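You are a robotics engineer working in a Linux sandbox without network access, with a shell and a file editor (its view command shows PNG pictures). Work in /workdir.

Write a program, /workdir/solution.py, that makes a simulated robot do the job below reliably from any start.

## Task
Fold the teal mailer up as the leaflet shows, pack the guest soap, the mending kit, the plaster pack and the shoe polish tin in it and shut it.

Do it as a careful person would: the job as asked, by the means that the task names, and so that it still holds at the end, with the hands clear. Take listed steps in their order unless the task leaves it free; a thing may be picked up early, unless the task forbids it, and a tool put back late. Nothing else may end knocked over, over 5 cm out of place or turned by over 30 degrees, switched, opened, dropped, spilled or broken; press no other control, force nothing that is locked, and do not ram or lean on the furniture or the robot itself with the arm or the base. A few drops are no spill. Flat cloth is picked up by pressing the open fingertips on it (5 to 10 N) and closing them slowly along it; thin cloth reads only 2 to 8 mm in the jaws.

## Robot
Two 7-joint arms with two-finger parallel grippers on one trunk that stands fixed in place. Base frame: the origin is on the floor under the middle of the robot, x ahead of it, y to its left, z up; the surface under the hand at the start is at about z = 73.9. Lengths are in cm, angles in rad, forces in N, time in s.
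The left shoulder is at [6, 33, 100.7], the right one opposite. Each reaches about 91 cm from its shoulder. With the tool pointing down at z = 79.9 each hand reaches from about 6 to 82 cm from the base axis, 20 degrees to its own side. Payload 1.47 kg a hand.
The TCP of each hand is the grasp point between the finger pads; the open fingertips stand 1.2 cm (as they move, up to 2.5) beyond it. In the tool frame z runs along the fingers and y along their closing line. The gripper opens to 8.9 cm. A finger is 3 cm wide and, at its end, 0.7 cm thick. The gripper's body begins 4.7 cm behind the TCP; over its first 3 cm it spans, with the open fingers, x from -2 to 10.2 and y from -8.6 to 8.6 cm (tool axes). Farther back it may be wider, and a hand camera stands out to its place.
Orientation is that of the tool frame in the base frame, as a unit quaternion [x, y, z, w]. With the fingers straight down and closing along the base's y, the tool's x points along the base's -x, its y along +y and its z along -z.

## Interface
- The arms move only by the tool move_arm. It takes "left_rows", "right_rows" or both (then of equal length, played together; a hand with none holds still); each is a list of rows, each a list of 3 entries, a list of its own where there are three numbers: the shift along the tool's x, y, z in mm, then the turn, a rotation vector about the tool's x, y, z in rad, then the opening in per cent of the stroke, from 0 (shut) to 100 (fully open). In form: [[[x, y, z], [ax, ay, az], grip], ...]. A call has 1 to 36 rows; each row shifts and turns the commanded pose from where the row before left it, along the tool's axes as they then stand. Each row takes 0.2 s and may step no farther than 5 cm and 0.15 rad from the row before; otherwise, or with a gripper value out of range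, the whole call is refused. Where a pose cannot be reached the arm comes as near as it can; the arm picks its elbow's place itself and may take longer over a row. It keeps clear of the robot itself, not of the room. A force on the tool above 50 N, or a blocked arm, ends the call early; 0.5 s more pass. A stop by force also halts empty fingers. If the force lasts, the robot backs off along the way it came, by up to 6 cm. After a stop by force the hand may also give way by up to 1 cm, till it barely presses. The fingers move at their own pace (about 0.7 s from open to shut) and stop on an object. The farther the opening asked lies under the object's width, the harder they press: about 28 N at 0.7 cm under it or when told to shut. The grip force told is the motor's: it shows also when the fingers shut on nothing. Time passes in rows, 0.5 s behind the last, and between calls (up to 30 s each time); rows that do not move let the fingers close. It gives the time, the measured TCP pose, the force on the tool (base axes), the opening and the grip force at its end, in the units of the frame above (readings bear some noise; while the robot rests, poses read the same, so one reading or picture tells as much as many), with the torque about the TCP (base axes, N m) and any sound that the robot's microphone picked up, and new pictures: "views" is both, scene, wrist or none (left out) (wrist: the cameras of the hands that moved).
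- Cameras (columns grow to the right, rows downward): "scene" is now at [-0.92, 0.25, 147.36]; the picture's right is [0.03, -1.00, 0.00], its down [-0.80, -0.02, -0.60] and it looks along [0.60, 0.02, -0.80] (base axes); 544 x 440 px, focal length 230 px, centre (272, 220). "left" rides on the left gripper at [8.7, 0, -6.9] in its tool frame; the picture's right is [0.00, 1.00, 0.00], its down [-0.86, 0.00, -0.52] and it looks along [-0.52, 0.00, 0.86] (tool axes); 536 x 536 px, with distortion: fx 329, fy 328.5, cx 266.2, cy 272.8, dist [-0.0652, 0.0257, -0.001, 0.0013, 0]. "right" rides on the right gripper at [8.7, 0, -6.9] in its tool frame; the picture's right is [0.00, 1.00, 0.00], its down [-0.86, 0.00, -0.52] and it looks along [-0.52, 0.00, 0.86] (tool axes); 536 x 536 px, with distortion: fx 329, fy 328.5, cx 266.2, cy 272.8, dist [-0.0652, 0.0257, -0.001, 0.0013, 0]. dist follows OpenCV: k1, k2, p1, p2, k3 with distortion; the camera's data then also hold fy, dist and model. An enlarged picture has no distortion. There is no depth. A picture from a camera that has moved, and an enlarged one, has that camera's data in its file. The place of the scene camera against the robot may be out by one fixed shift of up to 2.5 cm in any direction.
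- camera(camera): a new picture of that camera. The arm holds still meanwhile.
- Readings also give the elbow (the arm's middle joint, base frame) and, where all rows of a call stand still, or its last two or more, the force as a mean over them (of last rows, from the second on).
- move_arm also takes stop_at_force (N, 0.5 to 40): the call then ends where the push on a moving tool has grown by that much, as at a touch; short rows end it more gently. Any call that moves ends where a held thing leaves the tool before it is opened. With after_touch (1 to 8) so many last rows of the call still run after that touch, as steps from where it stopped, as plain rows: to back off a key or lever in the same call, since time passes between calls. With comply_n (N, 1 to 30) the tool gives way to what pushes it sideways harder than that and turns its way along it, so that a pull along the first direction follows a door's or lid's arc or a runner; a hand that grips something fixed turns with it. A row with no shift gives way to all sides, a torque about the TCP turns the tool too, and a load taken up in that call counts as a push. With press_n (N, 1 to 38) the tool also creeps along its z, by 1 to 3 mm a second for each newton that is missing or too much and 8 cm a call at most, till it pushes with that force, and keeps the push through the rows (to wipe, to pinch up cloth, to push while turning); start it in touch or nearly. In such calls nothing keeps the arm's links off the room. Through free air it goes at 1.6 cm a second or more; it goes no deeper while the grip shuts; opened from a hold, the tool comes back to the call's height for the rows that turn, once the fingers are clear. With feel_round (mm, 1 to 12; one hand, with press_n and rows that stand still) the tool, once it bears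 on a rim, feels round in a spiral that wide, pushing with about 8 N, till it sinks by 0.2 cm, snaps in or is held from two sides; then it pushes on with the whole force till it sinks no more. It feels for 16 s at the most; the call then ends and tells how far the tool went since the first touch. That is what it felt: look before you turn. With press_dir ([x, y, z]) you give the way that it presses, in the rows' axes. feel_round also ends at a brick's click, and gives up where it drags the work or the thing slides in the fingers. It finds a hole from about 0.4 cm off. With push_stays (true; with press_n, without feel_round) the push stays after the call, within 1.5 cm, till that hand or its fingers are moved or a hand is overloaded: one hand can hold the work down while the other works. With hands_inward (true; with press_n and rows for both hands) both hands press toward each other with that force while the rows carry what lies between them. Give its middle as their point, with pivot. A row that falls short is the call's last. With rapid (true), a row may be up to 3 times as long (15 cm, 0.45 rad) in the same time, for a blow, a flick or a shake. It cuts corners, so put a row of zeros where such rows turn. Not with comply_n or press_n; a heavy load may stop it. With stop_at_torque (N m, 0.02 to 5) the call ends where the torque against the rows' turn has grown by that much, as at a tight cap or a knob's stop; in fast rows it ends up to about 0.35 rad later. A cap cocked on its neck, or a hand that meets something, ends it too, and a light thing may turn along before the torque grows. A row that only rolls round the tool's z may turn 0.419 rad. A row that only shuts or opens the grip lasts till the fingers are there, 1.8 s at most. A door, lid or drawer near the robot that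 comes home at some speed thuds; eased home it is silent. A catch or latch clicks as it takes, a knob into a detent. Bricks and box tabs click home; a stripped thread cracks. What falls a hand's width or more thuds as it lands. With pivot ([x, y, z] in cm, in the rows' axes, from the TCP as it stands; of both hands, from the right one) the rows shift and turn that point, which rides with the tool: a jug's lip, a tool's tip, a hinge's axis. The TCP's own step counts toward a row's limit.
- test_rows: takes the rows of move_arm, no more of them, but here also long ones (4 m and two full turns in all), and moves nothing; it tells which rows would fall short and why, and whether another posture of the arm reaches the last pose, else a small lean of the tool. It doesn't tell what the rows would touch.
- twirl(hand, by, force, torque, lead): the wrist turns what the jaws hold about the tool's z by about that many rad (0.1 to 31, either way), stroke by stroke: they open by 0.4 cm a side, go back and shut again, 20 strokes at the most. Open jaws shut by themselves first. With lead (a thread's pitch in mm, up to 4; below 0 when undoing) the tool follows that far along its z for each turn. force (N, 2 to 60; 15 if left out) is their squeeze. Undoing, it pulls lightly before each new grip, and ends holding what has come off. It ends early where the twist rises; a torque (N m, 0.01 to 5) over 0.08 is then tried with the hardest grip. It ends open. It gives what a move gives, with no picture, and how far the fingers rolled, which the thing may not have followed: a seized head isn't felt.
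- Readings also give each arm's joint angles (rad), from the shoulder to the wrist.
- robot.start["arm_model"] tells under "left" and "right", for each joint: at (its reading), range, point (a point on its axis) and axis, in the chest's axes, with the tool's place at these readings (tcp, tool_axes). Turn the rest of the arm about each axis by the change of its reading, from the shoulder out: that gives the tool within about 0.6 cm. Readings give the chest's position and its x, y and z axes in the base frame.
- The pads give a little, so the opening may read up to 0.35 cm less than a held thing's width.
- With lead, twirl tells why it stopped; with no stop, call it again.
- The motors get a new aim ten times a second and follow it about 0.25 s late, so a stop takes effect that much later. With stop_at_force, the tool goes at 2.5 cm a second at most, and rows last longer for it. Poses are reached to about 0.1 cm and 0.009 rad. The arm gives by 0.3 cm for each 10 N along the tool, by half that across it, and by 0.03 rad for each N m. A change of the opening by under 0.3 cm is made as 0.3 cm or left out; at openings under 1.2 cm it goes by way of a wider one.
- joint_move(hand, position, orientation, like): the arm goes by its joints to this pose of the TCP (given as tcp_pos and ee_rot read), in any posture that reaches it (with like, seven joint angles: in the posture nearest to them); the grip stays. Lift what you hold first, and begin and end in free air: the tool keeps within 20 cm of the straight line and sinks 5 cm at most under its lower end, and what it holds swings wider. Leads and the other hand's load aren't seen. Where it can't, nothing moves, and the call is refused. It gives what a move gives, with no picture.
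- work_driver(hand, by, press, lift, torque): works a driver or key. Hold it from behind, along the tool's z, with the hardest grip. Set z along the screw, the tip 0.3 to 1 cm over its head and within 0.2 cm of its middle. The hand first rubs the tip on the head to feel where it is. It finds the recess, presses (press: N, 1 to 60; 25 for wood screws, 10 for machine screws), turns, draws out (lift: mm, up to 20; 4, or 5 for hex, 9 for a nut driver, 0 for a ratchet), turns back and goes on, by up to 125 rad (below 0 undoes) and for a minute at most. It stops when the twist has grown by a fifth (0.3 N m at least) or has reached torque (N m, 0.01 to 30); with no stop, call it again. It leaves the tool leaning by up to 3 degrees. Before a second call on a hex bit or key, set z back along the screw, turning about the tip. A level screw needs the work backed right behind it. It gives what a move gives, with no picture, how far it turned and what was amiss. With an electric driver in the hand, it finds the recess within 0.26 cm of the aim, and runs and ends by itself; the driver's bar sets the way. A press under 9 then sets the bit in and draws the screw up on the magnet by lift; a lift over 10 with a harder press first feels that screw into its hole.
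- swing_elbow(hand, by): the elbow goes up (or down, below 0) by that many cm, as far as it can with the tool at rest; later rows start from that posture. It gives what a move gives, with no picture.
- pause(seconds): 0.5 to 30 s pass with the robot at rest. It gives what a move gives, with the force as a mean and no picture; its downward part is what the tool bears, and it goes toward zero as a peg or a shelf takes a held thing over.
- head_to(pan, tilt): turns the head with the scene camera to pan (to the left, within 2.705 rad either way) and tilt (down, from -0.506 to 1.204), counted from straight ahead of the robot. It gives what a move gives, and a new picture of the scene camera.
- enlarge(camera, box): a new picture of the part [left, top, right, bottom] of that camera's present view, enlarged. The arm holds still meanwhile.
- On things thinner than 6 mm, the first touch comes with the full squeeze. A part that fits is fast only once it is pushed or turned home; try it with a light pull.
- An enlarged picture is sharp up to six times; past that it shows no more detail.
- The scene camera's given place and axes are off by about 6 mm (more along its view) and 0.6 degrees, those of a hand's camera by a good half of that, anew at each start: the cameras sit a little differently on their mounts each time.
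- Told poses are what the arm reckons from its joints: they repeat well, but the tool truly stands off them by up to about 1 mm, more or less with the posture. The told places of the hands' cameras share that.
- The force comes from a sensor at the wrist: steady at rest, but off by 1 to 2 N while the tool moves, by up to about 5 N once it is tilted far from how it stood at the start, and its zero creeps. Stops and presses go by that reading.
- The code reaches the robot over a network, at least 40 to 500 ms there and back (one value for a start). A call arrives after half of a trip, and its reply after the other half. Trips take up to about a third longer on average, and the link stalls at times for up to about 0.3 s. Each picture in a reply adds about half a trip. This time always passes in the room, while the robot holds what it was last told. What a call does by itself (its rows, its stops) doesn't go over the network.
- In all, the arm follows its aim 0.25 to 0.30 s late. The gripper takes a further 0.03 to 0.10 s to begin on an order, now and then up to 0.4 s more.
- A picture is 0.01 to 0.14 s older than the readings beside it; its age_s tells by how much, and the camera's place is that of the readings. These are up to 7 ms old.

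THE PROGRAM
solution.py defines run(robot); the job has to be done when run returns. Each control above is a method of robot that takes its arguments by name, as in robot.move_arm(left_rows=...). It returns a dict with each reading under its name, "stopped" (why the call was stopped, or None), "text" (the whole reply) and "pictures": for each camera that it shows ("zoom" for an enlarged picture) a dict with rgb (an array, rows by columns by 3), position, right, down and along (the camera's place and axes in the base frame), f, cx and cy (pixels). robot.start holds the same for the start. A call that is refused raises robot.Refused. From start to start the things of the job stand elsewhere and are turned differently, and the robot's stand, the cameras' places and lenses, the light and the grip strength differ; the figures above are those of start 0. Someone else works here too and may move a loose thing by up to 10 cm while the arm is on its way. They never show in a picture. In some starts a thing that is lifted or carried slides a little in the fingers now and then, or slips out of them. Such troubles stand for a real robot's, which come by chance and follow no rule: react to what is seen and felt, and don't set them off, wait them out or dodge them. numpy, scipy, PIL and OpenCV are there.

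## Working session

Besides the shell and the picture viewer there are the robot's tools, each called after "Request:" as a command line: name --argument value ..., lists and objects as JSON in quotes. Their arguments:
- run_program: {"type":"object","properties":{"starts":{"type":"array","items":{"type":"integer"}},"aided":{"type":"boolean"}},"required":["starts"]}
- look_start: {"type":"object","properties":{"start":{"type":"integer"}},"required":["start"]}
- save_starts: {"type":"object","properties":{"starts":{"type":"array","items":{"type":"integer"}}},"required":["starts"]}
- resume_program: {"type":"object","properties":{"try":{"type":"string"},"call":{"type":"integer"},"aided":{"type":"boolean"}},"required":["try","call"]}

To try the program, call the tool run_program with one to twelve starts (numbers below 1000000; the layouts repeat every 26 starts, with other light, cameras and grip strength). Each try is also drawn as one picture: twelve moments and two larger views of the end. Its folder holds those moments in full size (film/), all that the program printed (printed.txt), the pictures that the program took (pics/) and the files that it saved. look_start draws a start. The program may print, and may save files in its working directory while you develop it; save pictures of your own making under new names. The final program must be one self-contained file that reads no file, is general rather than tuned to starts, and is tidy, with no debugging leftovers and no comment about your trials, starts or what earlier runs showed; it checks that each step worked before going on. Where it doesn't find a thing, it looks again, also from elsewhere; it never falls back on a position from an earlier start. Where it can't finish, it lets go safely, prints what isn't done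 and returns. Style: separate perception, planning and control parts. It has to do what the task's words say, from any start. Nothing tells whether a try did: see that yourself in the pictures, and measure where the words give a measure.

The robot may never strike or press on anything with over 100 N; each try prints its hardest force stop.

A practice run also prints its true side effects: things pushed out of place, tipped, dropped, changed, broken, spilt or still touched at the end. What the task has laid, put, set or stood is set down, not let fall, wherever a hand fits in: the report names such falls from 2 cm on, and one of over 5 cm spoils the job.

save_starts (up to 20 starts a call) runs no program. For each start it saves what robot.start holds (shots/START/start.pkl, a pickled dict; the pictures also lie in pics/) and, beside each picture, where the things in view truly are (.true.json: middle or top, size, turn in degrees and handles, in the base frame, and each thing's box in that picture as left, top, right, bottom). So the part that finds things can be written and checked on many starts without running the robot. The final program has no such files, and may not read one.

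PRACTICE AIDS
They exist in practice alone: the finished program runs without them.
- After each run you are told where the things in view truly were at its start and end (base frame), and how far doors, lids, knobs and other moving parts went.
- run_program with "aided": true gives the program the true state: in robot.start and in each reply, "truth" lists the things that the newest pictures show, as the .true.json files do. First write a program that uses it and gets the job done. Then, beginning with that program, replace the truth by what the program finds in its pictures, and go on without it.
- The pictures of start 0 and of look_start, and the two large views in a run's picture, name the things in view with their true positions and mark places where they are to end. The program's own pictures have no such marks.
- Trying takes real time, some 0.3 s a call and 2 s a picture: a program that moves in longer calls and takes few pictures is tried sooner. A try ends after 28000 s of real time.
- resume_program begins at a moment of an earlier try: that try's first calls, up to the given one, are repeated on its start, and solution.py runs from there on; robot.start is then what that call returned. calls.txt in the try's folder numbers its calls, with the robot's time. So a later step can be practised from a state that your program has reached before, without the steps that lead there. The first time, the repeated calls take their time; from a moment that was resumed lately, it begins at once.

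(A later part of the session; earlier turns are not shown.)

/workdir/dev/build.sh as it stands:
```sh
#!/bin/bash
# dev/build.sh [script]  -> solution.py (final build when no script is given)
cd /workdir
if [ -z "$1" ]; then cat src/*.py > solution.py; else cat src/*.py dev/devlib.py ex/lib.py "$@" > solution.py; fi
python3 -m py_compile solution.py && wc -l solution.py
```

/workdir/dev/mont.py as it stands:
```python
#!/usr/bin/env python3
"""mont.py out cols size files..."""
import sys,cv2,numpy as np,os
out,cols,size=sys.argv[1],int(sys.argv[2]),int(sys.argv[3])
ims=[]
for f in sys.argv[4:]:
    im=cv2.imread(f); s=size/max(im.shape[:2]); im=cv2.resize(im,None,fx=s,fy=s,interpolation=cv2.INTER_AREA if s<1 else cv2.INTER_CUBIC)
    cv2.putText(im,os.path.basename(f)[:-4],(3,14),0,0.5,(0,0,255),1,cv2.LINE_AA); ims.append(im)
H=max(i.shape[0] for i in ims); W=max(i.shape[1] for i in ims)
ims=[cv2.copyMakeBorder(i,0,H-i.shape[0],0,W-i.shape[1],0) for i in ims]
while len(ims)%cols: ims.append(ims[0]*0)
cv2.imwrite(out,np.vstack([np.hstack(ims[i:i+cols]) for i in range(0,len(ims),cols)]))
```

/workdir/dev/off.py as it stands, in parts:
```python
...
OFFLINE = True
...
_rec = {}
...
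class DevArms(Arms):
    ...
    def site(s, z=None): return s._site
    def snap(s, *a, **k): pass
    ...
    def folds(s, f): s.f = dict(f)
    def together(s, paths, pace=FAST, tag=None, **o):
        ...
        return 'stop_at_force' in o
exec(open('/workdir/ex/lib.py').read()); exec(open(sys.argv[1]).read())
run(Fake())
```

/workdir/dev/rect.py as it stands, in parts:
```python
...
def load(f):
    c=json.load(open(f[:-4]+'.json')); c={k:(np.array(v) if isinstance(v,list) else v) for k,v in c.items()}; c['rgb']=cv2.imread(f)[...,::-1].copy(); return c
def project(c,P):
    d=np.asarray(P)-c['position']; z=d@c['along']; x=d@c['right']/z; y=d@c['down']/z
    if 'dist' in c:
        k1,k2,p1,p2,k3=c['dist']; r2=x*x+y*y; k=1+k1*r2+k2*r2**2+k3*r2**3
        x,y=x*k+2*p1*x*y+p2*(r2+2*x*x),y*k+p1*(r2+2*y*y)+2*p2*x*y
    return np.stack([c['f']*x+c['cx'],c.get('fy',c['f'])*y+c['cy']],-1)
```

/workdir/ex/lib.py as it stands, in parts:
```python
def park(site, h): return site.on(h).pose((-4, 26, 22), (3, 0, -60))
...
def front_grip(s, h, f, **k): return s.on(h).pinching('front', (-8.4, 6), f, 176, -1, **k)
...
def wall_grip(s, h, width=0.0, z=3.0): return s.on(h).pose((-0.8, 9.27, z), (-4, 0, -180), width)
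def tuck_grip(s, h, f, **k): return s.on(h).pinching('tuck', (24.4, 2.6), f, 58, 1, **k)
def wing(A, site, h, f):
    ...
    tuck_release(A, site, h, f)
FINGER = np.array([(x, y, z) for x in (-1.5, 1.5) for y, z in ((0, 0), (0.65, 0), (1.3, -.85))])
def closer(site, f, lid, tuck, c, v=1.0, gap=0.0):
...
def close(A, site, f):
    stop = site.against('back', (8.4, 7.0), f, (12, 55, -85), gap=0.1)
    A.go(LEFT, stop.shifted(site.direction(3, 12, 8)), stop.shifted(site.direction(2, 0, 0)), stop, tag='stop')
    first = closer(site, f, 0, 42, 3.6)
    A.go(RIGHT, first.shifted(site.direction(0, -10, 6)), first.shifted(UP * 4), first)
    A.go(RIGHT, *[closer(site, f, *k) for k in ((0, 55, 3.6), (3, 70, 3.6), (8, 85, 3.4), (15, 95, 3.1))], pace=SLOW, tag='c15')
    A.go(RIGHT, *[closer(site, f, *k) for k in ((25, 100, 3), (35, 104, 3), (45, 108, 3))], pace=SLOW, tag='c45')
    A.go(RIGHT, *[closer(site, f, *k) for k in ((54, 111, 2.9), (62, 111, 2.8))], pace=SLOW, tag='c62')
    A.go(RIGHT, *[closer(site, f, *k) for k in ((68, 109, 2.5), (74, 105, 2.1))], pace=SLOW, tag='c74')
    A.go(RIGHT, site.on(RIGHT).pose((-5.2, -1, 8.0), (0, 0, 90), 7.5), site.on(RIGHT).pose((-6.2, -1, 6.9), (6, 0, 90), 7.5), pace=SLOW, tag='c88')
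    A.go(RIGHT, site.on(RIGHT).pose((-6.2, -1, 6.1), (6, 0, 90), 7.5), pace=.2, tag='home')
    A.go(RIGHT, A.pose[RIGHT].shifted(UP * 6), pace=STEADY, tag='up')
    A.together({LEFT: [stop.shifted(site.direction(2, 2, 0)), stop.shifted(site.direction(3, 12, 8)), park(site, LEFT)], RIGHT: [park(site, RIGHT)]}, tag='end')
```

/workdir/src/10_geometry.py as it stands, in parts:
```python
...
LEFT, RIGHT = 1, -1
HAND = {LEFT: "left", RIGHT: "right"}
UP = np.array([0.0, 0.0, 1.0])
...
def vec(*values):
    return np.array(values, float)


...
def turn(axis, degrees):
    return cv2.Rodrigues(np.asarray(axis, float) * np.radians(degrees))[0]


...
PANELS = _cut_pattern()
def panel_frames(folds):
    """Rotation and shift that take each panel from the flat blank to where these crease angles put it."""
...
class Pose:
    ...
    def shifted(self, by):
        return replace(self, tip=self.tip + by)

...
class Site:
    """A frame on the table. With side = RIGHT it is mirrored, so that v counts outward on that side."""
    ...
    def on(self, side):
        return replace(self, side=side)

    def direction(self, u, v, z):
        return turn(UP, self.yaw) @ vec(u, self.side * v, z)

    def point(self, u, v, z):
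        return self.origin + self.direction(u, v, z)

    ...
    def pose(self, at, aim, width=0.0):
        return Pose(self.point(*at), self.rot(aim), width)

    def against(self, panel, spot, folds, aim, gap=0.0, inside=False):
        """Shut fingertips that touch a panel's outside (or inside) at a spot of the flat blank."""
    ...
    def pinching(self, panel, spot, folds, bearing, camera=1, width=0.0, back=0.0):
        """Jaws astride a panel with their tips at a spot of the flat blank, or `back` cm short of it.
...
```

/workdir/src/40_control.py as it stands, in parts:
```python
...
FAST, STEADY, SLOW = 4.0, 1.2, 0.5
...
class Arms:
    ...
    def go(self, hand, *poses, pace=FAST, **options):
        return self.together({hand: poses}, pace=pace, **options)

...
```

```bash
cd /workdir
python3 - <<'EOF'
s=open('/workdir/ex/lib.py').read()
a=s.index("def tuck_grip"); b=s.index("FINGER =")
s=s[:a]+'''def tuck_grip(s, h, f, **k): return s.on(h).pinching('tuck', (24.7, 3.0), f, 68, 1, **k)
def wing(A, site, h, f):
    S = site.on(h); T = np.array(((-15, 0, 58), (60, -10, 60), (175, -28, 56)), float).T
    def at(a, **k): return S.against(('wing', h), (16.6, 12.7), {**f, ('wing', h): a}, (np.interp(a, T[0], T[1]), np.interp(a, T[0], T[2]), 90), **k)
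    first = at(-10, gap=1.3)
    A.go(h, first.shifted(S.direction(-4, 10, 6)), first.shifted(S.direction(0, 4, 0)), first)
    A.go(h, *[at(a) for a in (*range(-10, 171, 15), 178)], pace=STEADY, tag='wing178')
    A.go(h, *[at(a) for a in (150, 120, 90, 70)], pace=2)
    f['wing', h] = 88; A.folds(f)
    A.go(h, A.pose[h].shifted(S.direction(0, 6, 2)), tag='off')
def tuck_release(A, site, h, f): A.go(h, tuck_grip(site, h, f, width=2), tuck_grip(site, h, f, width=2, back=9), tag='tuckoff')
def tuck_fold(A, site, h, f):
    A.together({-h: [front_grip(site, -h, f, width=4, back=7), front_grip(site, -h, f, width=4), front_grip(site, -h, f)], h: [tuck_grip(site, h, f, width=8, back=9)]})
    A.go(h, tuck_grip(site, h, f, width=8), tuck_grip(site, h, f), tag='tuckgrip')
    f['lid'] = -12
    A.go(h, *[tuck_grip(site, h, {**f, 'tuck': a}) for a in range(0, 113, 14)], pace=SLOW, tag='t112')
    A.go(h, *[tuck_grip(site, h, {**f, 'tuck': a}) for a in (95, 75, 56)], pace=STEADY); f['tuck'] = 56
    A.go(h, A.pose[h].shifted(-UP * .2))
    A.go(-h, front_grip(site, -h, f, width=3), front_grip(site, -h, f, width=3, back=6), site.on(-h).pose((-7, 22, 12), (0, 10, 0)), tag='Roff')
'''+s[b:]
s=s.replace("first = closer(site, f, 0, 42, 3.6)","first = closer(site, f, -12, 50, 3.6)").replace("((0, 55, 3.6), (3, 70, 3.6), (8, 85, 3.4), (15, 95, 3.1))","((-11, 62, 3.6), (-7, 75, 3.6), (0, 86, 3.4), (15, 95, 3.1))")
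open('/workdir/ex/lib.py','w').write(s)
EOF
cat > ex/e5.py <<'EOF'
def run(robot):
    A = DevArms(robot); site = A.site(74 if OFFLINE else 73.9); f = {'front': 90, 'back': 90, 'lid': -20, **{(n, h): 90 for n in ('front ear', 'back ear', 'outer', 'top', 'inner') for h in HAND}}; A.folds(f)
    if OFFLINE: A.together({h: [park(site, h)] for h in HAND})
    A.go(LEFT, site.pose((2, 26, 22), (0, 40, 60)))
    tuck_fold(A, site, LEFT, f)
    wing(A, site, RIGHT, f)
    A.go(RIGHT, tuck_grip(site, RIGHT, f, width=2.5, back=9), tuck_grip(site, RIGHT, f, width=2.5), tuck_grip(site, RIGHT, f).shifted(-UP * .2), tag='handover')
    tuck_release(A, site, LEFT, f)
    wing(A, site, LEFT, f); tuck_release(A, site, RIGHT, f)
    A.snap(site.point(0, 0, 10), 16)
    close(A, A.site(site.origin[2]), f)
    A.snap(site.point(0, 0, 5), 14)
EOF
python3 dev/off.py ex/e5.py 52 | cut -c1-150 | head -24
```

```text
-         
-         
-         
tuckgrip  l.cam/wingL:0.3@0
t112      l.body/wingL:0.6@8
-         
-         
Roff      l.link/tuck:-0.1@2 l.tip/tuck:-0.1@2 l.finger/tuck:-0.0@0
-         l.link/tuck:-0.1@0 l.tip/tuck:-0.1@1 l.finger/tuck:-0.0@0
wing178   r.finger/wingR:-0.1@0 l.link/tuck:-0.1@0 l.tip/tuck:-0.1@0 l.finger/tuck:-0.0@0 r.tip/lid:0.1@13 r.finger/lid:0.6@13
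-         l.link/tuck:-0.1@0 l.tip/tuck:-0.1@0 l.finger/tuck:-0.0@0
off       l.link/tuck:-0.1@0 l.tip/tuck:-0.1@0 l.finger/tuck:-0.0@0
handover hh4.9:tip/tip l.link/tuck:-0.1@0 l.tip/tuck:-0.1@0 l.finger/tuck:-0.0@0
tuckoff  hh4.9:tip/tip r.link/tuck:-0.1@0 r.tip/tuck:-0.1@0 r.finger/tuck:-0.0@0
-         r.link/tuck:-0.1@1 r.tip/tuck:-0.1@1 r.finger/tuck:-0.0@0
wing178   l.finger/wingL:-0.1@0 r.link/tuck:-0.1@0 r.tip/tuck:-0.1@0 r.finger/tuck:-0.0@0 l.tip/lid:0.1@13 l.finger/lid:0.6@13
-         r.link/tuck:-0.1@0 r.tip/tuck:-0.1@0 r.finger/tuck:-0.0@0
off       r.link/tuck:-0.1@0 r.tip/tuck:-0.1@0 r.finger/tuck:-0.0@0
tuckoff   
stop      l.finger/back:0.2@2 l.finger/outerL:0.2@2 l.finger/back earL:0.3@2 l.tip/back earL:0.6@2
-         l.finger/back:0.2@1 r.finger/tuck:0.2@2 l.finger/outerL:0.2@1 l.finger/back earL:0.3@1 l.tip/back earL:0.6@1
c15       l.finger/back:0.2@0 l.finger/outerL:0.2@0 l.finger/back earL:0.3@0 r.finger/tuck:0.3@0 l.tip/back earL:0.6@0
c45       r.tip/lid:0.1@2 l.finger/back:0.2@0 l.finger/outerL:0.2@0 l.finger/back earL:0.3@0 l.tip/back earL:0.6@0
c62       r.tip/lid:0.1@1 l.finger/back:0.2@0 l.finger/outerL:0.2@0 r.finger/tuck:0.2@1 l.finger/back earL:0.3@0 r.finger/lid:0.5@1
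```

```bash
cd /workdir && dev/build.sh ex/e5.py
```

```text
476 solution.py
```

Request:
resume_program --try "026_start0" --call 92 --aided true

```text
start 0: the program ran to its end; ended at 350 s after 31 calls; force stops 0; side effects: none; picture: runs/028_start0/film.png
truly, at the start (base frame, cm): teal mailer middle [50.1, 3.7, 74.0], turned -86.0 degrees; guest soap middle [52.0, 36.0, 74.8], turned 112.0 degrees; teal mailer inside top [50.5, 3.7, 74.2], turned -86.0 degrees; mending kit middle [61.9, 24.0, 74.7], turned 136.0 degrees; plaster pack middle [44.0, -29.6, 74.7], turned -74.0 degrees; shoe polish tin middle [64.4, -31.6, 74.7], turned -98.0 degrees; teal mailer left inner wall middle [48.8, 23.0, 74.0], turned to 0.0 degrees (shut 90.0, open 0.0); teal mailer left wall top middle [49.0, 19.7, 74.0], turned to 0.0 degrees (shut 90.0, open 0.0); teal mailer left outer wall middle [49.2, 16.3, 74.0], turned to -0.0 degrees (shut 90.0, open 0.0); teal mailer left front ear middle [41.0, 14.7, 74.0], turned to -0.0 degrees (shut 90.0, open 0.0); teal mailer left back ear middle [57.6, 15.9, 74.0], turned to 0.0 degrees (shut 90.0, open 0.0); teal mailer left lid wing middle [66.1, 15.5, 74.0], turned to 0.0 degrees (shut 90.0, open 0.0); teal mailer front wall middle [41.7, 3.1, 74.0], turned to 0.0 degrees (shut 90.0, open 0.0); teal mailer right front ear middle [42.7, -8.5, 74.0], turned to -0.0 degrees (shut 90.0, open 0.0); teal mailer back wall middle [58.6, 4.3, 74.0], turned to -0.0 degrees (shut 90.0, open 0.0); teal mailer right wall top middle [51.3, -12.3, 74.0], turned to 0.0 degrees (shut 90.0, open 0.0)
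truly, at the end (base frame, cm): teal mailer middle [48.6, 0.2, 74.0], turned -89.0 degrees; guest soap middle [52.0, 36.0, 74.8], turned 112.0 degrees; teal mailer inside top [49.0, 0.2, 74.2], turned -89.0 degrees; mending kit middle [61.9, 24.0, 74.7], turned 136.0 degrees; plaster pack middle [44.0, -29.6, 74.7], turned -74.0 degrees; shoe polish tin middle [64.4, -31.6, 74.7], turned -98.0 degrees; teal mailer left lid wing middle [48.3, 8.6, 81.8], turned to 89.7 degrees (shut 90.0, open 0.0); teal mailer right lid wing middle [48.5, -8.3, 81.8], turned to 88.7 degrees (shut 90.0, open 0.0); teal mailer left wall top middle [48.4, 9.4, 80.1], turned to 90.7 degrees (shut 90.0, open 0.0); teal mailer right wall top middle [48.7, -9.1, 80.1], turned to 89.8 degrees (shut 90.0, open 0.0); teal mailer left outer wall middle [48.4, 9.8, 77.1], turned to 89.6 degrees (shut 90.0, open 0.0); teal mailer right outer wall middle [48.7, -9.4, 77.1], turned to 89.6 degrees (shut 90.0, open 0.0); teal mailer left inner wall middle [48.5, 9.0, 77.1], turned to 88.6 degrees (shut 90.0, open 0.0); teal mailer right inner wall middle [48.7, -8.7, 77.1], turned to 89.5 degrees (shut 90.0, open 0.0); teal mailer left front ear middle [45.4, 9.4, 76.9], turned to 89.5 degrees (shut 90.0, open 0.0); teal mailer tuck flap middle [43.2, 0.1, 86.4], turned to 50.5 degrees (shut 90.0, open 0.0)
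truly, parts that move: teal mailer left inner wall turns from 90 (shut) to 0 (open) degrees: 0 at the start, 0 to 88.6 on the way, 88.6 at the end; teal mailer left wall top turns from 90 (shut) to 0 (open) degrees: 0 at the start, 0 to 90.7 on the way, 90.7 at the end; teal mailer left outer wall turns from 90 (shut) to 0 (open) degrees: -0 at the start, -0 to 89.6 on the way, 89.6 at the end; teal mailer left front ear turns from 90 (shut) to 0 (open) degrees: -0 at the start, -0 to 89.5 on the way, 89.5 at the end; teal mailer left back ear turns from 90 (shut) to 0 (open) degrees: 0 at the start, 0 to 0 on the way, 0 at the end; teal mailer left lid wing turns from 90 (shut) to 0 (open) degrees: 0 at the start, 0 to 172 on the way, 89.7 at the end; teal mailer front wall turns from 90 (shut) to 0 (open) degrees: 0 at the start, 0 to 90.4 on the way, 90.2 at the end; teal mailer right front ear turns from 90 (shut) to 0 (open) degrees: -0 at the start, -0 to 89.5 on the way, 89.5 at the end
tuckgrip t264 lF[0,2,0]w0.28 rF[1,0,1]w0.28 M[52.4,0.1,74.1]y0t0 B=91 F=90 LID=-22 lW=15 rFE=90 rIN=90 rOUT=90 rTOP=90
t112 t269 lF[-1,1,0]w0.32 rF[1,0,1]w0.28 M[52.4,0.1,74.0]y0t0 B=90 F=90 LID=-12 TUCK=112 lTOP=91 lW=15 rFE=90 rIN=90 rOUT=90 rTOP=90
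Roff t277 lF[0,2,0]w0.28 rF[0,0,1]w0.00 M[52.1,0.2,74.0]y0t0 B=90 LID=-14 TUCK=58 lIN=89 lOUT=90 lTOP=91 lW=15 rFE=90 rTOP=90
wing178 t288 lF[2,3,2]w0.28 rF[-3,-3,3]w0.00 M[52.5,0.1,74.0]y0t0 B=90 LID=-13 TUCK=56 lTOP=91 lW=15 rFE=90 rIN=90 rOUT=90 rTOP=90 rW=172
off t291 lF[1,1,3]w0.28 rF[0,0,1]w0.00 M[52.4,0.1,74.0]y0t0 B=91 LID=-13 TUCK=57 lTOP=91 lW=15 rFE=90 rIN=90 rOUT=90 rTOP=90 rW=89
handover t294 lF[-2,1,2]w0.32 rF[2,0,4]w0.28 M[52.3,0.1,74.0]y0t0 B=91 LID=-14 TUCK=57 lIN=89 lTOP=91 lW=15 rIN=90 rOUT=90 rTOP=90 rW=89
tuckoff t296 lF[0,1,0]w2.00 rF[0,-1,4]w0.28 M[52.2,0.1,74.0]y0t0 B=91 LID=-14 TUCK=58 lTOP=91 lW=15 rFE=90 rIN=90 rOUT=90 rTOP=90 rW=89
wing178 t305 lF[-3,4,2]w0.00 rF[2,-3,3]w0.28 M[52.5,0.0,74.0]y-1t0 B=91 LID=-13 TUCK=57 lFE=90 lIN=89 lOUT=90 lTOP=91 lW=172 rTOP=90 rW=89
off t309 lF[0,1,0]w0.00 rF[1,-1,4]w0.28 M[52.4,0.1,74.0]y0t0 B=91 LID=-13 TUCK=56 lFE=90 lIN=89 lOUT=90 lTOP=91 lW=90 rTOP=90 rW=89
tuckoff t311 lF[0,1,0]w0.00 rF[0,-1,2]w2.00 M[52.4,0.1,74.0]y0t0 LID=-17 TUCK=56 lFE=90 lIN=89 lOUT=90 lTOP=91 lW=90 rOUT=90 rTOP=90 rW=89
stop t319 lF[0,2,0]w0.00 rF[0,0,1]w2.00 M[52.4,0.1,74.0]y0t0 B=91 F=90 LID=-17 TUCK=56 lFE=90 lIN=89 lOUT=90 lTOP=91 lW=90 rW=89
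c15 t328 lF[0,1,0]w0.00 rF[-1,-1,4]w4.64 M[51.6,0.2,74.0]y1t0 B=91 LID=13 TUCK=100 lFE=90 lIN=89 lOUT=90 lTOP=91 lW=90 rTOP=90 rW=89
c45 t331 lF[3,2,1]w0.00 rF[-2,0,4]w4.16 M[52.9,0.3,74.0]y2t0 B=91 F=90 LID=48 TUCK=98 lFE=90 lIN=89 lOUT=90 lTOP=91 lW=90 rW=89
c62 t333 lF[4,2,0]w0.00 rF[-5,-2,6]w5.68 M[53.1,0.4,74.0]y3t0 B=91 F=90 LID=63 TUCK=96 lFE=90 lIN=89 lOUT=90 lTOP=91 lW=90 rW=89
c74 t335 lF[3,2,0]w0.00 rF[-4,-2,7]w7.36 M[53.2,0.4,74.0]y3t0 B=91 F=90 LID=70 TUCK=91 lFE=90 lIN=89 lOUT=90 lTOP=91 lW=90 rW=89
c88 t338 lF[0,1,0]w0.00 rF[1,0,6]w7.36 M[49.7,0.3,74.0]y0t0 B=91 F=90 LID=85 TUCK=55 lFE=90 lIN=89 lOUT=90 lTOP=91 lW=90 rTOP=90 rW=89
home t340 lF[0,2,0]w0.00 rF[3,0,7]w7.48 M[48.9,0.4,74.0]y0t0 B=91 F=90 LID=86 TUCK=50 lFE=90 lIN=89 lOUT=90 lTOP=91 lW=90 rW=89
up t341 lF[0,2,0]w0.00 rF[0,0,0]w7.60 M[48.4,0.3,74.0]y0t0 B=91 F=90 LID=50 TUCK=50 lIN=89 lOUT=90 lTOP=91 lW=90 rTOP=90 rW=89
end t349 lF[0,0,0]w0.00 rF[0,0,0]w0.00 M[48.6,0.2,74.0]y1t0 lFE=90 lIN=89 lOUT=90 lTOP=91 lW=90 rFE=90 rIN=90 rOUT=90 rTOP=90 rW=89
```

```bash
cd /workdir
python3 - <<'EOF'
s=open('/workdir/ex/lib.py').read()
a=s.index("FINGER =")
s=s[:a]+'''def on_panel(f, name, u):
    rot, shift = panel_frames(f)[name]; return rot @ vec(u, 0, 0) + shift, -rot[:, 2]
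def astride(site, front, rear, v=3.0):
    d = rear - front
    return site.on(RIGHT).pose((front + rear) / 2 + (0, -v, 0), (-np.degrees(np.arctan2(d[2], d[0])), 0, 90), np.linalg.norm(d))
def closer(site, f, lid, tuck, c):
    ff = {**f, 'lid': lid, 'tuck': tuck}; spot, n = on_panel(ff, 'tuck', 21.96 + c)
    if lid >= 40: p = astride(site, spot, on_panel(ff, 'lid', 16.5)[0])
    else:
        lean = np.interp(lid + tuck, (40, 110), (-20, -2))
        fwd, up = turn((0, 1, 0), lean) @ vec(-1, 0, 0), turn((0, 1, 0), lean) @ UP
        pad = spot - min((y * fwd + z * up for y, z in ((0, 0), (.65, 0), (1.3, .85))), key=lambda p: p @ n)
        p = astride(site, pad, pad - fwd * np.interp(lid, (0, 30), (7.5, 5.8)))
    if OFFLINE: _rec[id(p)] = (p, ff, 'tuck', site, 'against')
    return p
def close(A, site, f):
    stop = site.against('back', (8.2, 4.5), f, (22, 58, 0), gap=-0.1)
    A.go(LEFT, stop.shifted(site.direction(2, 12, 6)), stop.shifted(site.direction(1.5, 0, 0)), stop, tag='stop')
    first = closer(site, f, -14, 50, 3.6)
    A.go(RIGHT, first.shifted(site.direction(0, -10, 5)), first.shifted(UP * 3), first)
    A.go(RIGHT, *[closer(site, f, *k) for k in ((-12, 62, 3.7), (-7, 75, 3.8), (0, 85, 3.9), (15, 92, 3.9))], pace=SLOW, tag='c15')
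    A.go(RIGHT, *[closer(site, f, *k) for k in ((28, 98, 3.9), (42, 106, 3.9), (52, 116, 3.9))], pace=SLOW, tag='c52')
    A.go(RIGHT, closer(site, f, 62, 116, 3.9), pace=SLOW, tag='c62')
    A.go(RIGHT, closer(site, f, 71, 106, 2.7), pace=SLOW, tag='c71')
    def rear(a): return on_panel({**f, 'lid': a}, 'lid', 16.5)[0]
    A.go(RIGHT, astride(site, vec(-6.2, 0, 6.9), rear(75)), astride(site, vec(-6.0, 0, 5.2), rear(90)), pace=.3, tag='c90')
    A.go(RIGHT, astride(site, vec(-6.0, 0, 4.6), rear(97)), pace=.2, tag='home')
    A.go(RIGHT, A.pose[RIGHT].shifted(UP * 6), pace=SLOW, tag='up')
    A.together({LEFT: [stop.shifted(site.direction(2, 2, 0)), stop.shifted(site.direction(2, 12, 8)), park(site, LEFT)], RIGHT: [park(site, RIGHT)]}, tag='end')
'''
open('/workdir/ex/lib.py','w').write(s)
EOF
cat > ex/e6.py <<'EOF'
def run(robot):
    A = DevArms(robot); site = A.site(74 if OFFLINE else 73.9); f = {'front': 90, 'back': 90, 'lid': -17, 'tuck': 56, **{(n, h): 90 for n in ('wing', 'front ear', 'back ear', 'outer', 'top', 'inner') for h in HAND}}; A.folds(f)
    if OFFLINE: A.together({h: [park(site, h), tuck_grip(site, h, f, back=9)] for h in HAND})
    close(A, site, f)
    A.snap(site.point(0, 0, 5), 14)
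EOF
python3 dev/off.py ex/e6.py 52 | cut -c1-150; dev/build.sh ex/e6.py; grep enlarge runs/028_start0/calls.txt
```

```text
-         
stop     l[ J1:0.20] l.body/wingL:0.3@2 l.body/lid:0.3@2 l.finger/back:0.4@2
-         r.finger/tuck:0.2@2 l.body/lid:0.3@1 l.body/wingL:0.3@1 l.finger/back:0.4@1
c15      hh5.9:body/tip r.finger/tuck:0.3@0 l.finger/back:0.4@0
c52      hh5.6:body/tip r.tip/lid:-0.0@1 l.finger/back:0.4@0 r.finger/tuck:0.5@2
c62       r.tip/lid:0.0@0 l.finger/back:0.4@0 r.finger/tuck:0.4@0
c71      hh6.0:tip/tip r.tip/lid:-0.0@0 r.finger/tuck:0.4@0 l.finger/back:0.4@0 r.tip/front:0.5@0
c90      hh5.3:tip/tip r.tip/lid:-0.1@0 r.finger/lid:-0.1@1 l.finger/back:0.4@0 r.tip/front:0.4@1
home     hh5.0:tip/tip r.finger/lid:-0.1@0 r.tip/lid:-0.1@0 l.finger/back:0.4@0 r.tip/front:0.5@0
up        r.tip/lid:-0.1@0 l.finger/back:0.4@0 r.tip/front:0.5@0 r.finger/lid:0.5@0
end      l[ J1:0.24] l.finger/back:0.5@0
472 solution.py
112 311.8 s enlarge
123 349.3 s enlarge
```

Request:
resume_program --try "028_start0" --call 112 --aided true

```text
start 0: the program ran to its end; ended at 352 s after 13 calls; force stops 0; side effects: none; picture: runs/029_start0/film.png
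truly, at the start (base frame, cm): teal mailer middle [50.1, 3.7, 74.0], turned -86.0 degrees; guest soap middle [52.0, 36.0, 74.8], turned 112.0 degrees; teal mailer inside top [50.5, 3.7, 74.2], turned -86.0 degrees; mending kit middle [61.9, 24.0, 74.7], turned 136.0 degrees; plaster pack middle [44.0, -29.6, 74.7], turned -74.0 degrees; shoe polish tin middle [64.4, -31.6, 74.7], turned -98.0 degrees; teal mailer left inner wall middle [48.8, 23.0, 74.0], turned to 0.0 degrees (shut 90.0, open 0.0); teal mailer left wall top middle [49.0, 19.7, 74.0], turned to 0.0 degrees (shut 90.0, open 0.0); teal mailer left outer wall middle [49.2, 16.3, 74.0], turned to -0.0 degrees (shut 90.0, open 0.0); teal mailer left front ear middle [41.0, 14.7, 74.0], turned to -0.0 degrees (shut 90.0, open 0.0); teal mailer left back ear middle [57.6, 15.9, 74.0], turned to 0.0 degrees (shut 90.0, open 0.0); teal mailer left lid wing middle [66.1, 15.5, 74.0], turned to 0.0 degrees (shut 90.0, open 0.0); teal mailer front wall middle [41.7, 3.1, 74.0], turned to 0.0 degrees (shut 90.0, open 0.0); teal mailer right front ear middle [42.7, -8.5, 74.0], turned to -0.0 degrees (shut 90.0, open 0.0); teal mailer back wall middle [58.6, 4.3, 74.0], turned to -0.0 degrees (shut 90.0, open 0.0); teal mailer right wall top middle [51.3, -12.3, 74.0], turned to 0.0 degrees (shut 90.0, open 0.0)
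truly, at the end (base frame, cm): teal mailer middle [52.3, 0.3, 74.0], turned -90.0 degrees; guest soap middle [52.0, 36.0, 74.8], turned 112.0 degrees; mending kit middle [61.9, 24.0, 74.7], turned 136.0 degrees; plaster pack middle [44.0, -29.6, 74.7], turned -74.0 degrees; shoe polish tin middle [64.4, -31.6, 74.7], turned -98.0 degrees; teal mailer left wall top middle [52.2, 9.6, 80.1], turned to 90.7 degrees (shut 90.0, open 0.0); teal mailer right wall top middle [52.3, -8.9, 80.1], turned to 89.8 degrees (shut 90.0, open 0.0); teal mailer left outer wall middle [52.2, 9.9, 77.1], turned to 89.5 degrees (shut 90.0, open 0.0); teal mailer left front ear middle [49.1, 9.6, 76.9], turned to 89.5 degrees (shut 90.0, open 0.0); teal mailer left lid wing middle [52.3, 8.8, 77.7], turned to 89.7 degrees (shut 90.0, open 0.0); teal mailer left inner wall middle [52.2, 9.2, 77.1], turned to 88.6 degrees (shut 90.0, open 0.0); teal mailer right outer wall middle [52.3, -9.3, 77.1], turned to 89.5 degrees (shut 90.0, open 0.0); teal mailer right lid wing middle [52.4, -8.1, 77.7], turned to 89.0 degrees (shut 90.0, open 0.0); teal mailer right inner wall middle [52.3, -8.5, 77.1], turned to 89.5 degrees (shut 90.0, open 0.0); teal mailer lid middle [52.3, 0.3, 79.9], turned to 91.5 degrees (shut 90.0, open 0.0); teal mailer front wall middle [46.8, 0.3, 77.0], turned to 89.5 degrees (shut 90.0, open 0.0)
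truly, parts that move: teal mailer left inner wall turns from 90 (shut) to 0 (open) degrees: 0 at the start, 0 to 88.6 on the way, 88.6 at the end; teal mailer left wall top turns from 90 (shut) to 0 (open) degrees: 0 at the start, 0 to 90.7 on the way, 90.7 at the end; teal mailer left outer wall turns from 90 (shut) to 0 (open) degrees: -0 at the start, -0 to 89.6 on the way, 89.5 at the end; teal mailer left front ear turns from 90 (shut) to 0 (open) degrees: -0 at the start, -0 to 89.5 on the way, 89.5 at the end; teal mailer left back ear turns from 90 (shut) to 0 (open) degrees: 0 at the start, 0 to 0 on the way, 0 at the end; teal mailer left lid wing turns from 90 (shut) to 0 (open) degrees: 0 at the start, 0 to 172 on the way, 89.7 at the end; teal mailer front wall turns from 90 (shut) to 0 (open) degrees: 0 at the start, 0 to 90.4 on the way, 89.5 at the end; teal mailer right front ear turns from 90 (shut) to 0 (open) degrees: -0 at the start, -0 to 89.5 on the way, 89.5 at the end
stop t317 lF[0,1,0]w0.00 rF[0,-1,1]w2.00 M[52.4,0.1,74.0]y0t0 B=91 F=90 LID=-18 TUCK=56 lFE=90 lIN=89 lOUT=90 lTOP=91 lW=90 rW=89
c15 t327 lF[1,1,0]w0.00 rF[-1,-1,4]w6.64 M[51.3,0.3,74.0]y1t0 B=91 F=90 LID=14 TUCK=94 lFE=90 lIN=89 lOUT=90 lTOP=91 lW=90 rW=89
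c52 t331 lF[4,2,0]w0.00 rF[-4,-1,4]w5.44 M[52.5,0.2,74.0]y0t0 B=91 F=90 LID=59 TUCK=111 lFE=90 lIN=89 lOUT=90 lTOP=91 lW=90 rW=89
c62 t332 lF[5,2,0]w0.00 rF[-5,-1,4]w5.44 M[52.6,0.3,74.0]y0t0 B=91 F=90 LID=69 TUCK=109 lFE=90 lIN=89 lOUT=90 lTOP=91 lW=90 rW=89
c71 t334 lF[2,2,0]w0.00 rF[-2,0,2]w5.76 M[52.4,0.2,74.0]y0t0 B=91 F=90 LID=70 TUCK=104 lFE=90 lIN=89 lOUT=90 lTOP=91 lW=90 rW=89
c90 t336 lF[0,1,0]w0.00 rF[0,0,4]w6.68 M[52.3,0.3,74.0]y0t0 B=91 F=90 LID=84 TUCK=95 lFE=90 lIN=89 lOUT=90 lTOP=91 lW=90 rW=89
home t338 lF[0,1,0]w0.00 rF[0,-1,6]w6.68 M[52.3,0.3,74.0]y0t0 B=91 F=90 LID=92 TUCK=88 lFE=90 lIN=89 lOUT=90 lTOP=91 lW=90 rW=89
up t341 lF[0,1,0]w0.00 rF[0,0,1]w6.60 M[52.3,0.3,74.0]y0t0 B=91 F=90 LID=92 TUCK=88 lFE=90 lIN=89 lOUT=90 lTOP=91 lW=90 rTOP=90
end t351 lF[0,0,0]w0.00 rF[0,0,1]w0.00 M[52.3,0.3,74.0]y0t0 lFE=90 lIN=89 lOUT=90 lTOP=91 lW=90 rFE=90 rIN=90 rOUT=90 rTOP=90 rW=89
```

```bash
cd /workdir
python3 dev/mont.py /tmp/m.png 3 520 runs/028_start0/pics/*zoom.png runs/029_start0/pics/*zoom.png
```

```text
(no output)
```

View /tmp/m.png

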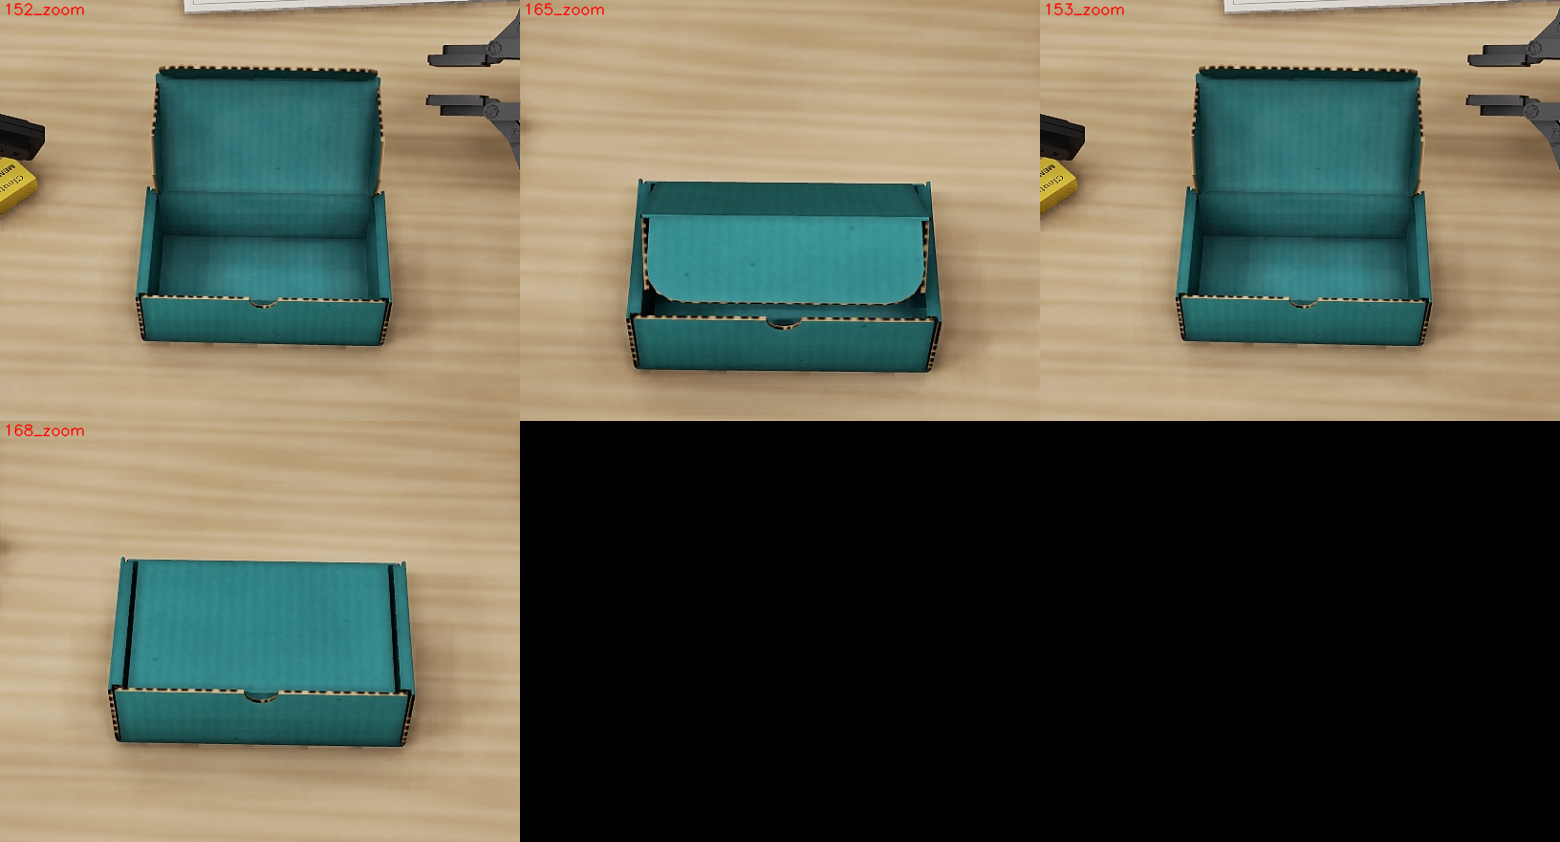

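```bash
cd /workdir && cat dev/rect.py; ls shots/0 shots/0/pics; python3 - <<'EOF'
import json,glob
for s in range(26):
    T={}
    for f in glob.glob(f'shots/{s}/pics/*.true.json'):
        for t in json.load(open(f))['things']: T[t['name']]=t
    if s==0: print([k for k in T if not k.startswith('teal mailer ')], T['guest soap'], T['teal mailer'])
    m=T['teal mailer']; print(s, m['centre'], round((m['yaw']+90+180)%360-180), *[f"{n[:4]}({T[n]['centre'][0]:.0f},{T[n]['centre'][1]:.0f},{T[n]['yaw']:.0f})" if n in T else n[:4]+'?' for n in ('guest soap','mending kit','plaster pack','shoe polish tin')])
EOF
```

```text
import json,numpy as np,cv2
def load(f):
    c=json.load(open(f[:-4]+'.json')); c={k:(np.array(v) if isinstance(v,list) else v) for k,v in c.items()}; c['rgb']=cv2.imread(f)[...,::-1].copy(); return c
def project(c,P):
    d=np.asarray(P)-c['position']; z=d@c['along']; x=d@c['right']/z; y=d@c['down']/z
    if 'dist' in c:
        k1,k2,p1,p2,k3=c['dist']; r2=x*x+y*y; k=1+k1*r2+k2*r2**2+k3*r2**3
        x,y=x*k+2*p1*x*y+p2*(r2+2*x*x),y*k+p1*(r2+2*y*y)+2*p2*x*y
    return np.stack([c['f']*x+c['cx'],c.get('fy',c['f'])*y+c['cy']],-1)
shots/0:
pics
start.pkl

shots/0/pics:
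000_left.json
000_left.png
000_left.true.json
000_right.json
000_right.png
000_right.true.json
000_scene.json
000_scene.png
000_scene.true.json
['teal mailer', 'guest soap', 'mending kit', 'plaster pack', 'shoe polish tin'] {'name': 'guest soap', 'centre': [52.0, 36.0, 74.8], 'size': [5.6, 3.8, 1.8], 'yaw': 112.0, 'tilt': 0, 'foot_top_z': [73.9, 75.7], 'box': [327, 208, 391, 263]} {'name': 'teal mailer', 'centre': [50.1, 3.7, 74.0], 'size': [19.1, 10.8, 0.3], 'yaw': -86.0, 'tilt': 0, 'foot_top_z': [73.9, 74.2], 'box': [-8, 156, 154, 269]}
0 [50.1, 3.7, 74.0] 4 gues(52,36,112) mend(62,24,136) plas(44,-30,-74) shoe(64,-32,-98)
1 [59.8, 0.6, 74.0] -23 gues(63,38,-55) mend(82,19,149) plas(67,-32,-25) shoe(52,-26,16)
2 [66.5, -2.9, 74.4] -171 gues(73,18,80) mend(73,35,-115) plas(64,-33,-171) shoe(60,-41,-49)
3 [55.9, -7.3, 74.2] 2 gues(54,21,-120) mend(80,26,43) plas(51,-49,21) shoe(60,-41,-43)
4 [59.0, 8.1, 73.2] -130 gues(52,38,-27) mend(75,43,-140) plas(66,-15,115) shoe(58,-21,37)
5 [49.5, 0.8, 74.7] 7 gues(49,38,-96) mend(62,39,-28) plas(46,-35,122) shoe(41,-21,-130)
6 [51.9, 0.7, 74.4] 18 gues(57,23,40) mend(69,24,-103) plas(66,-37,150) shoe(71,-12,-112)
7 [50.7, -9.6, 73.5] 0 gues(48,25,42) mend(58,17,170) plas(48,-40,-169) shoe(61,-34,23)
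8 [43.3, 10.9, 74.3] 9 gues(56,38,114) mend(64,50,153) plas(58,-6,-96) shoe(52,-22,168)
9 [44.7, -31.4, 74.6] -21 gues(60,-8,147) mend(83,-22,73) plas(38,-61,-61) shoe(29,-54,123)
10 [49.5, -8.6, 74.8] -17 gues(58,31,98) mend(72,26,-139) plas(46,-37,-53) shoe(54,-45,38)
11 [60.4, 8.3, 73.4] -30 gues(52,49,-129) mend(60,33,52) plas(88,-14,-168) shoe(64,-23,-155)
12 [58.1, 2.8, 74.3] -11 gues(51,27,-25) mend(63,30,6) plas(75,-43,-57) shoe(72,-27,129)
13 [58.5, -2.8, 73.8] -72 gues(55,24,-80) mend(68,31,-82) plas(57,-49,-121) shoe(45,-35,43)
14 [54.3, 11.4, 74.5] -20 gues(73,31,35) mend(55,45,15) plas(52,-27,42) shoe(60,-14,-165)
15 [55.6, -8.4, 73.7] -22 gues(54,42,113) mend(63,21,-107) plas(76,-42,-41) shoe(82,-32,69)
16 [59.4, 0.3, 74.0] 4 gues(55,39,125) mend(75,21,133) plas(51,-32,171) shoe(76,-18,16)
17 [54.8, 12.8, 74.0] 16 gues(74,49,-60) mend(77,34,6) plas(57,-29,56) shoe(71,-6,-158)
18 [54.2, -5.6, 73.3] -26 gues(56,36,21) mend(78,29,5) plas(51,-38,-60) shoe(41,-31,72)
19 [55.2, 1.6, 73.2] -20 gues(44,32,-151) mend(57,33,-10) plas(80,-27,58) shoe(50,-35,-72)
20 [50.7, 6.5, 74.8] -79 gues(44,24,-40) mend(47,44,-10) plas(62,-27,52) shoe(45,-29,126)
21 [55.9, -9.3, 74.7] 164 gues(63,20,-110) mend(48,24,64) plas(58,-36,-136) shoe(51,-44,103)
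22 [51.4, 0.5, 74.2] 105 gues(59,29,0) mend(45,37,-91) plas(53,-30,-152) shoe(44,-42,-144)
23 [54.7, -4.7, 73.8] -11 gues(52,32,-75) mend(65,21,-85) plas(66,-28,-46) shoe(51,-34,109)
24 [62.5, 4.5, 74.3] 164 gues(61,40,-38) mend(50,27,-7) plas(59,-36,29) shoe(69,-36,156)
25 [45.7, 0.7, 74.6] 17 gues(60,34,-8) mend(41,35,144) plas(61,-45,101) shoe(64,-16,-57)
```

```bash
cd /workdir && cat > dev/tops.py <<'EOF'
import sys,glob; sys.path.insert(0,'dev'); from rect import *
exec(open('src/10_geometry.py').read())
def things(s):
    T={}
    for f in glob.glob(f'shots/{s}/pics/*.true.json'):
        for t in json.load(open(f))['things']: T[t['name']]=t
    return T
if __name__=='__main__':
  tiles=[]; K=2.6
  for s in map(int,sys.argv[1:]):
    T=things(s); m=T['teal mailer']; z=m['foot_top_z'][0]; c=load(f'shots/{s}/pics/000_scene.png')
    X,Y=np.meshgrid(np.arange(120,15,-1/K),np.arange(75,-75,-1/K),indexing='ij')
    p=project(c,np.stack([X,Y,X*0+z],-1)).astype(np.float32); im=cv2.remap(c['rgb'][...,::-1].copy(),p[...,0],p[...,1],cv2.INTER_LINEAR)
    px=lambda P: np.c_[(75-P[:,1])*K,(120-P[:,0])*K].round().astype(int)
    S=Site(vec(*m['centre']),m['yaw']+90)
    for n,pn in PANELS.items(): cv2.polylines(im,[px(np.array([S.point(u,v,0) for u,v in pn.outline]))],True,(0,0,255) if n=='front' else (255,255,0))
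    for n in ('guest soap','mending kit','plaster pack','shoe polish tin'):
        t=T[n]; S=Site(vec(*t['centre']),t['yaw']); a,b=t['size'][0]/2,t['size'][1]/2
        cv2.polylines(im,[px(np.array([S.point(u,v,0) for u,v in ((a,b),(-a,b),(-a,-b),(a,-b))]))],True,(255,0,255))
    cv2.putText(im,str(s),(3,16),0,.6,(0,0,255),2); cv2.drawMarker(im,tuple(px(np.array([[52,0]]))[0]),(0,255,0),0,8); tiles.append(im)
  while len(tiles)%4: tiles.append(tiles[0]*0)
  cv2.imwrite('/tmp/m.png',np.vstack([np.hstack(tiles[i:i+4]) for i in range(0,len(tiles),4)]))
EOF
python3 dev/tops.py 0 1 2 3 4 5 6 7 8 9 10 11 12 13 14 15; cp /tmp/m.png /tmp/m1.png; python3 dev/tops.py 16 17 18 19 20 21 22 23 24 25
```

```text
(no output)
```

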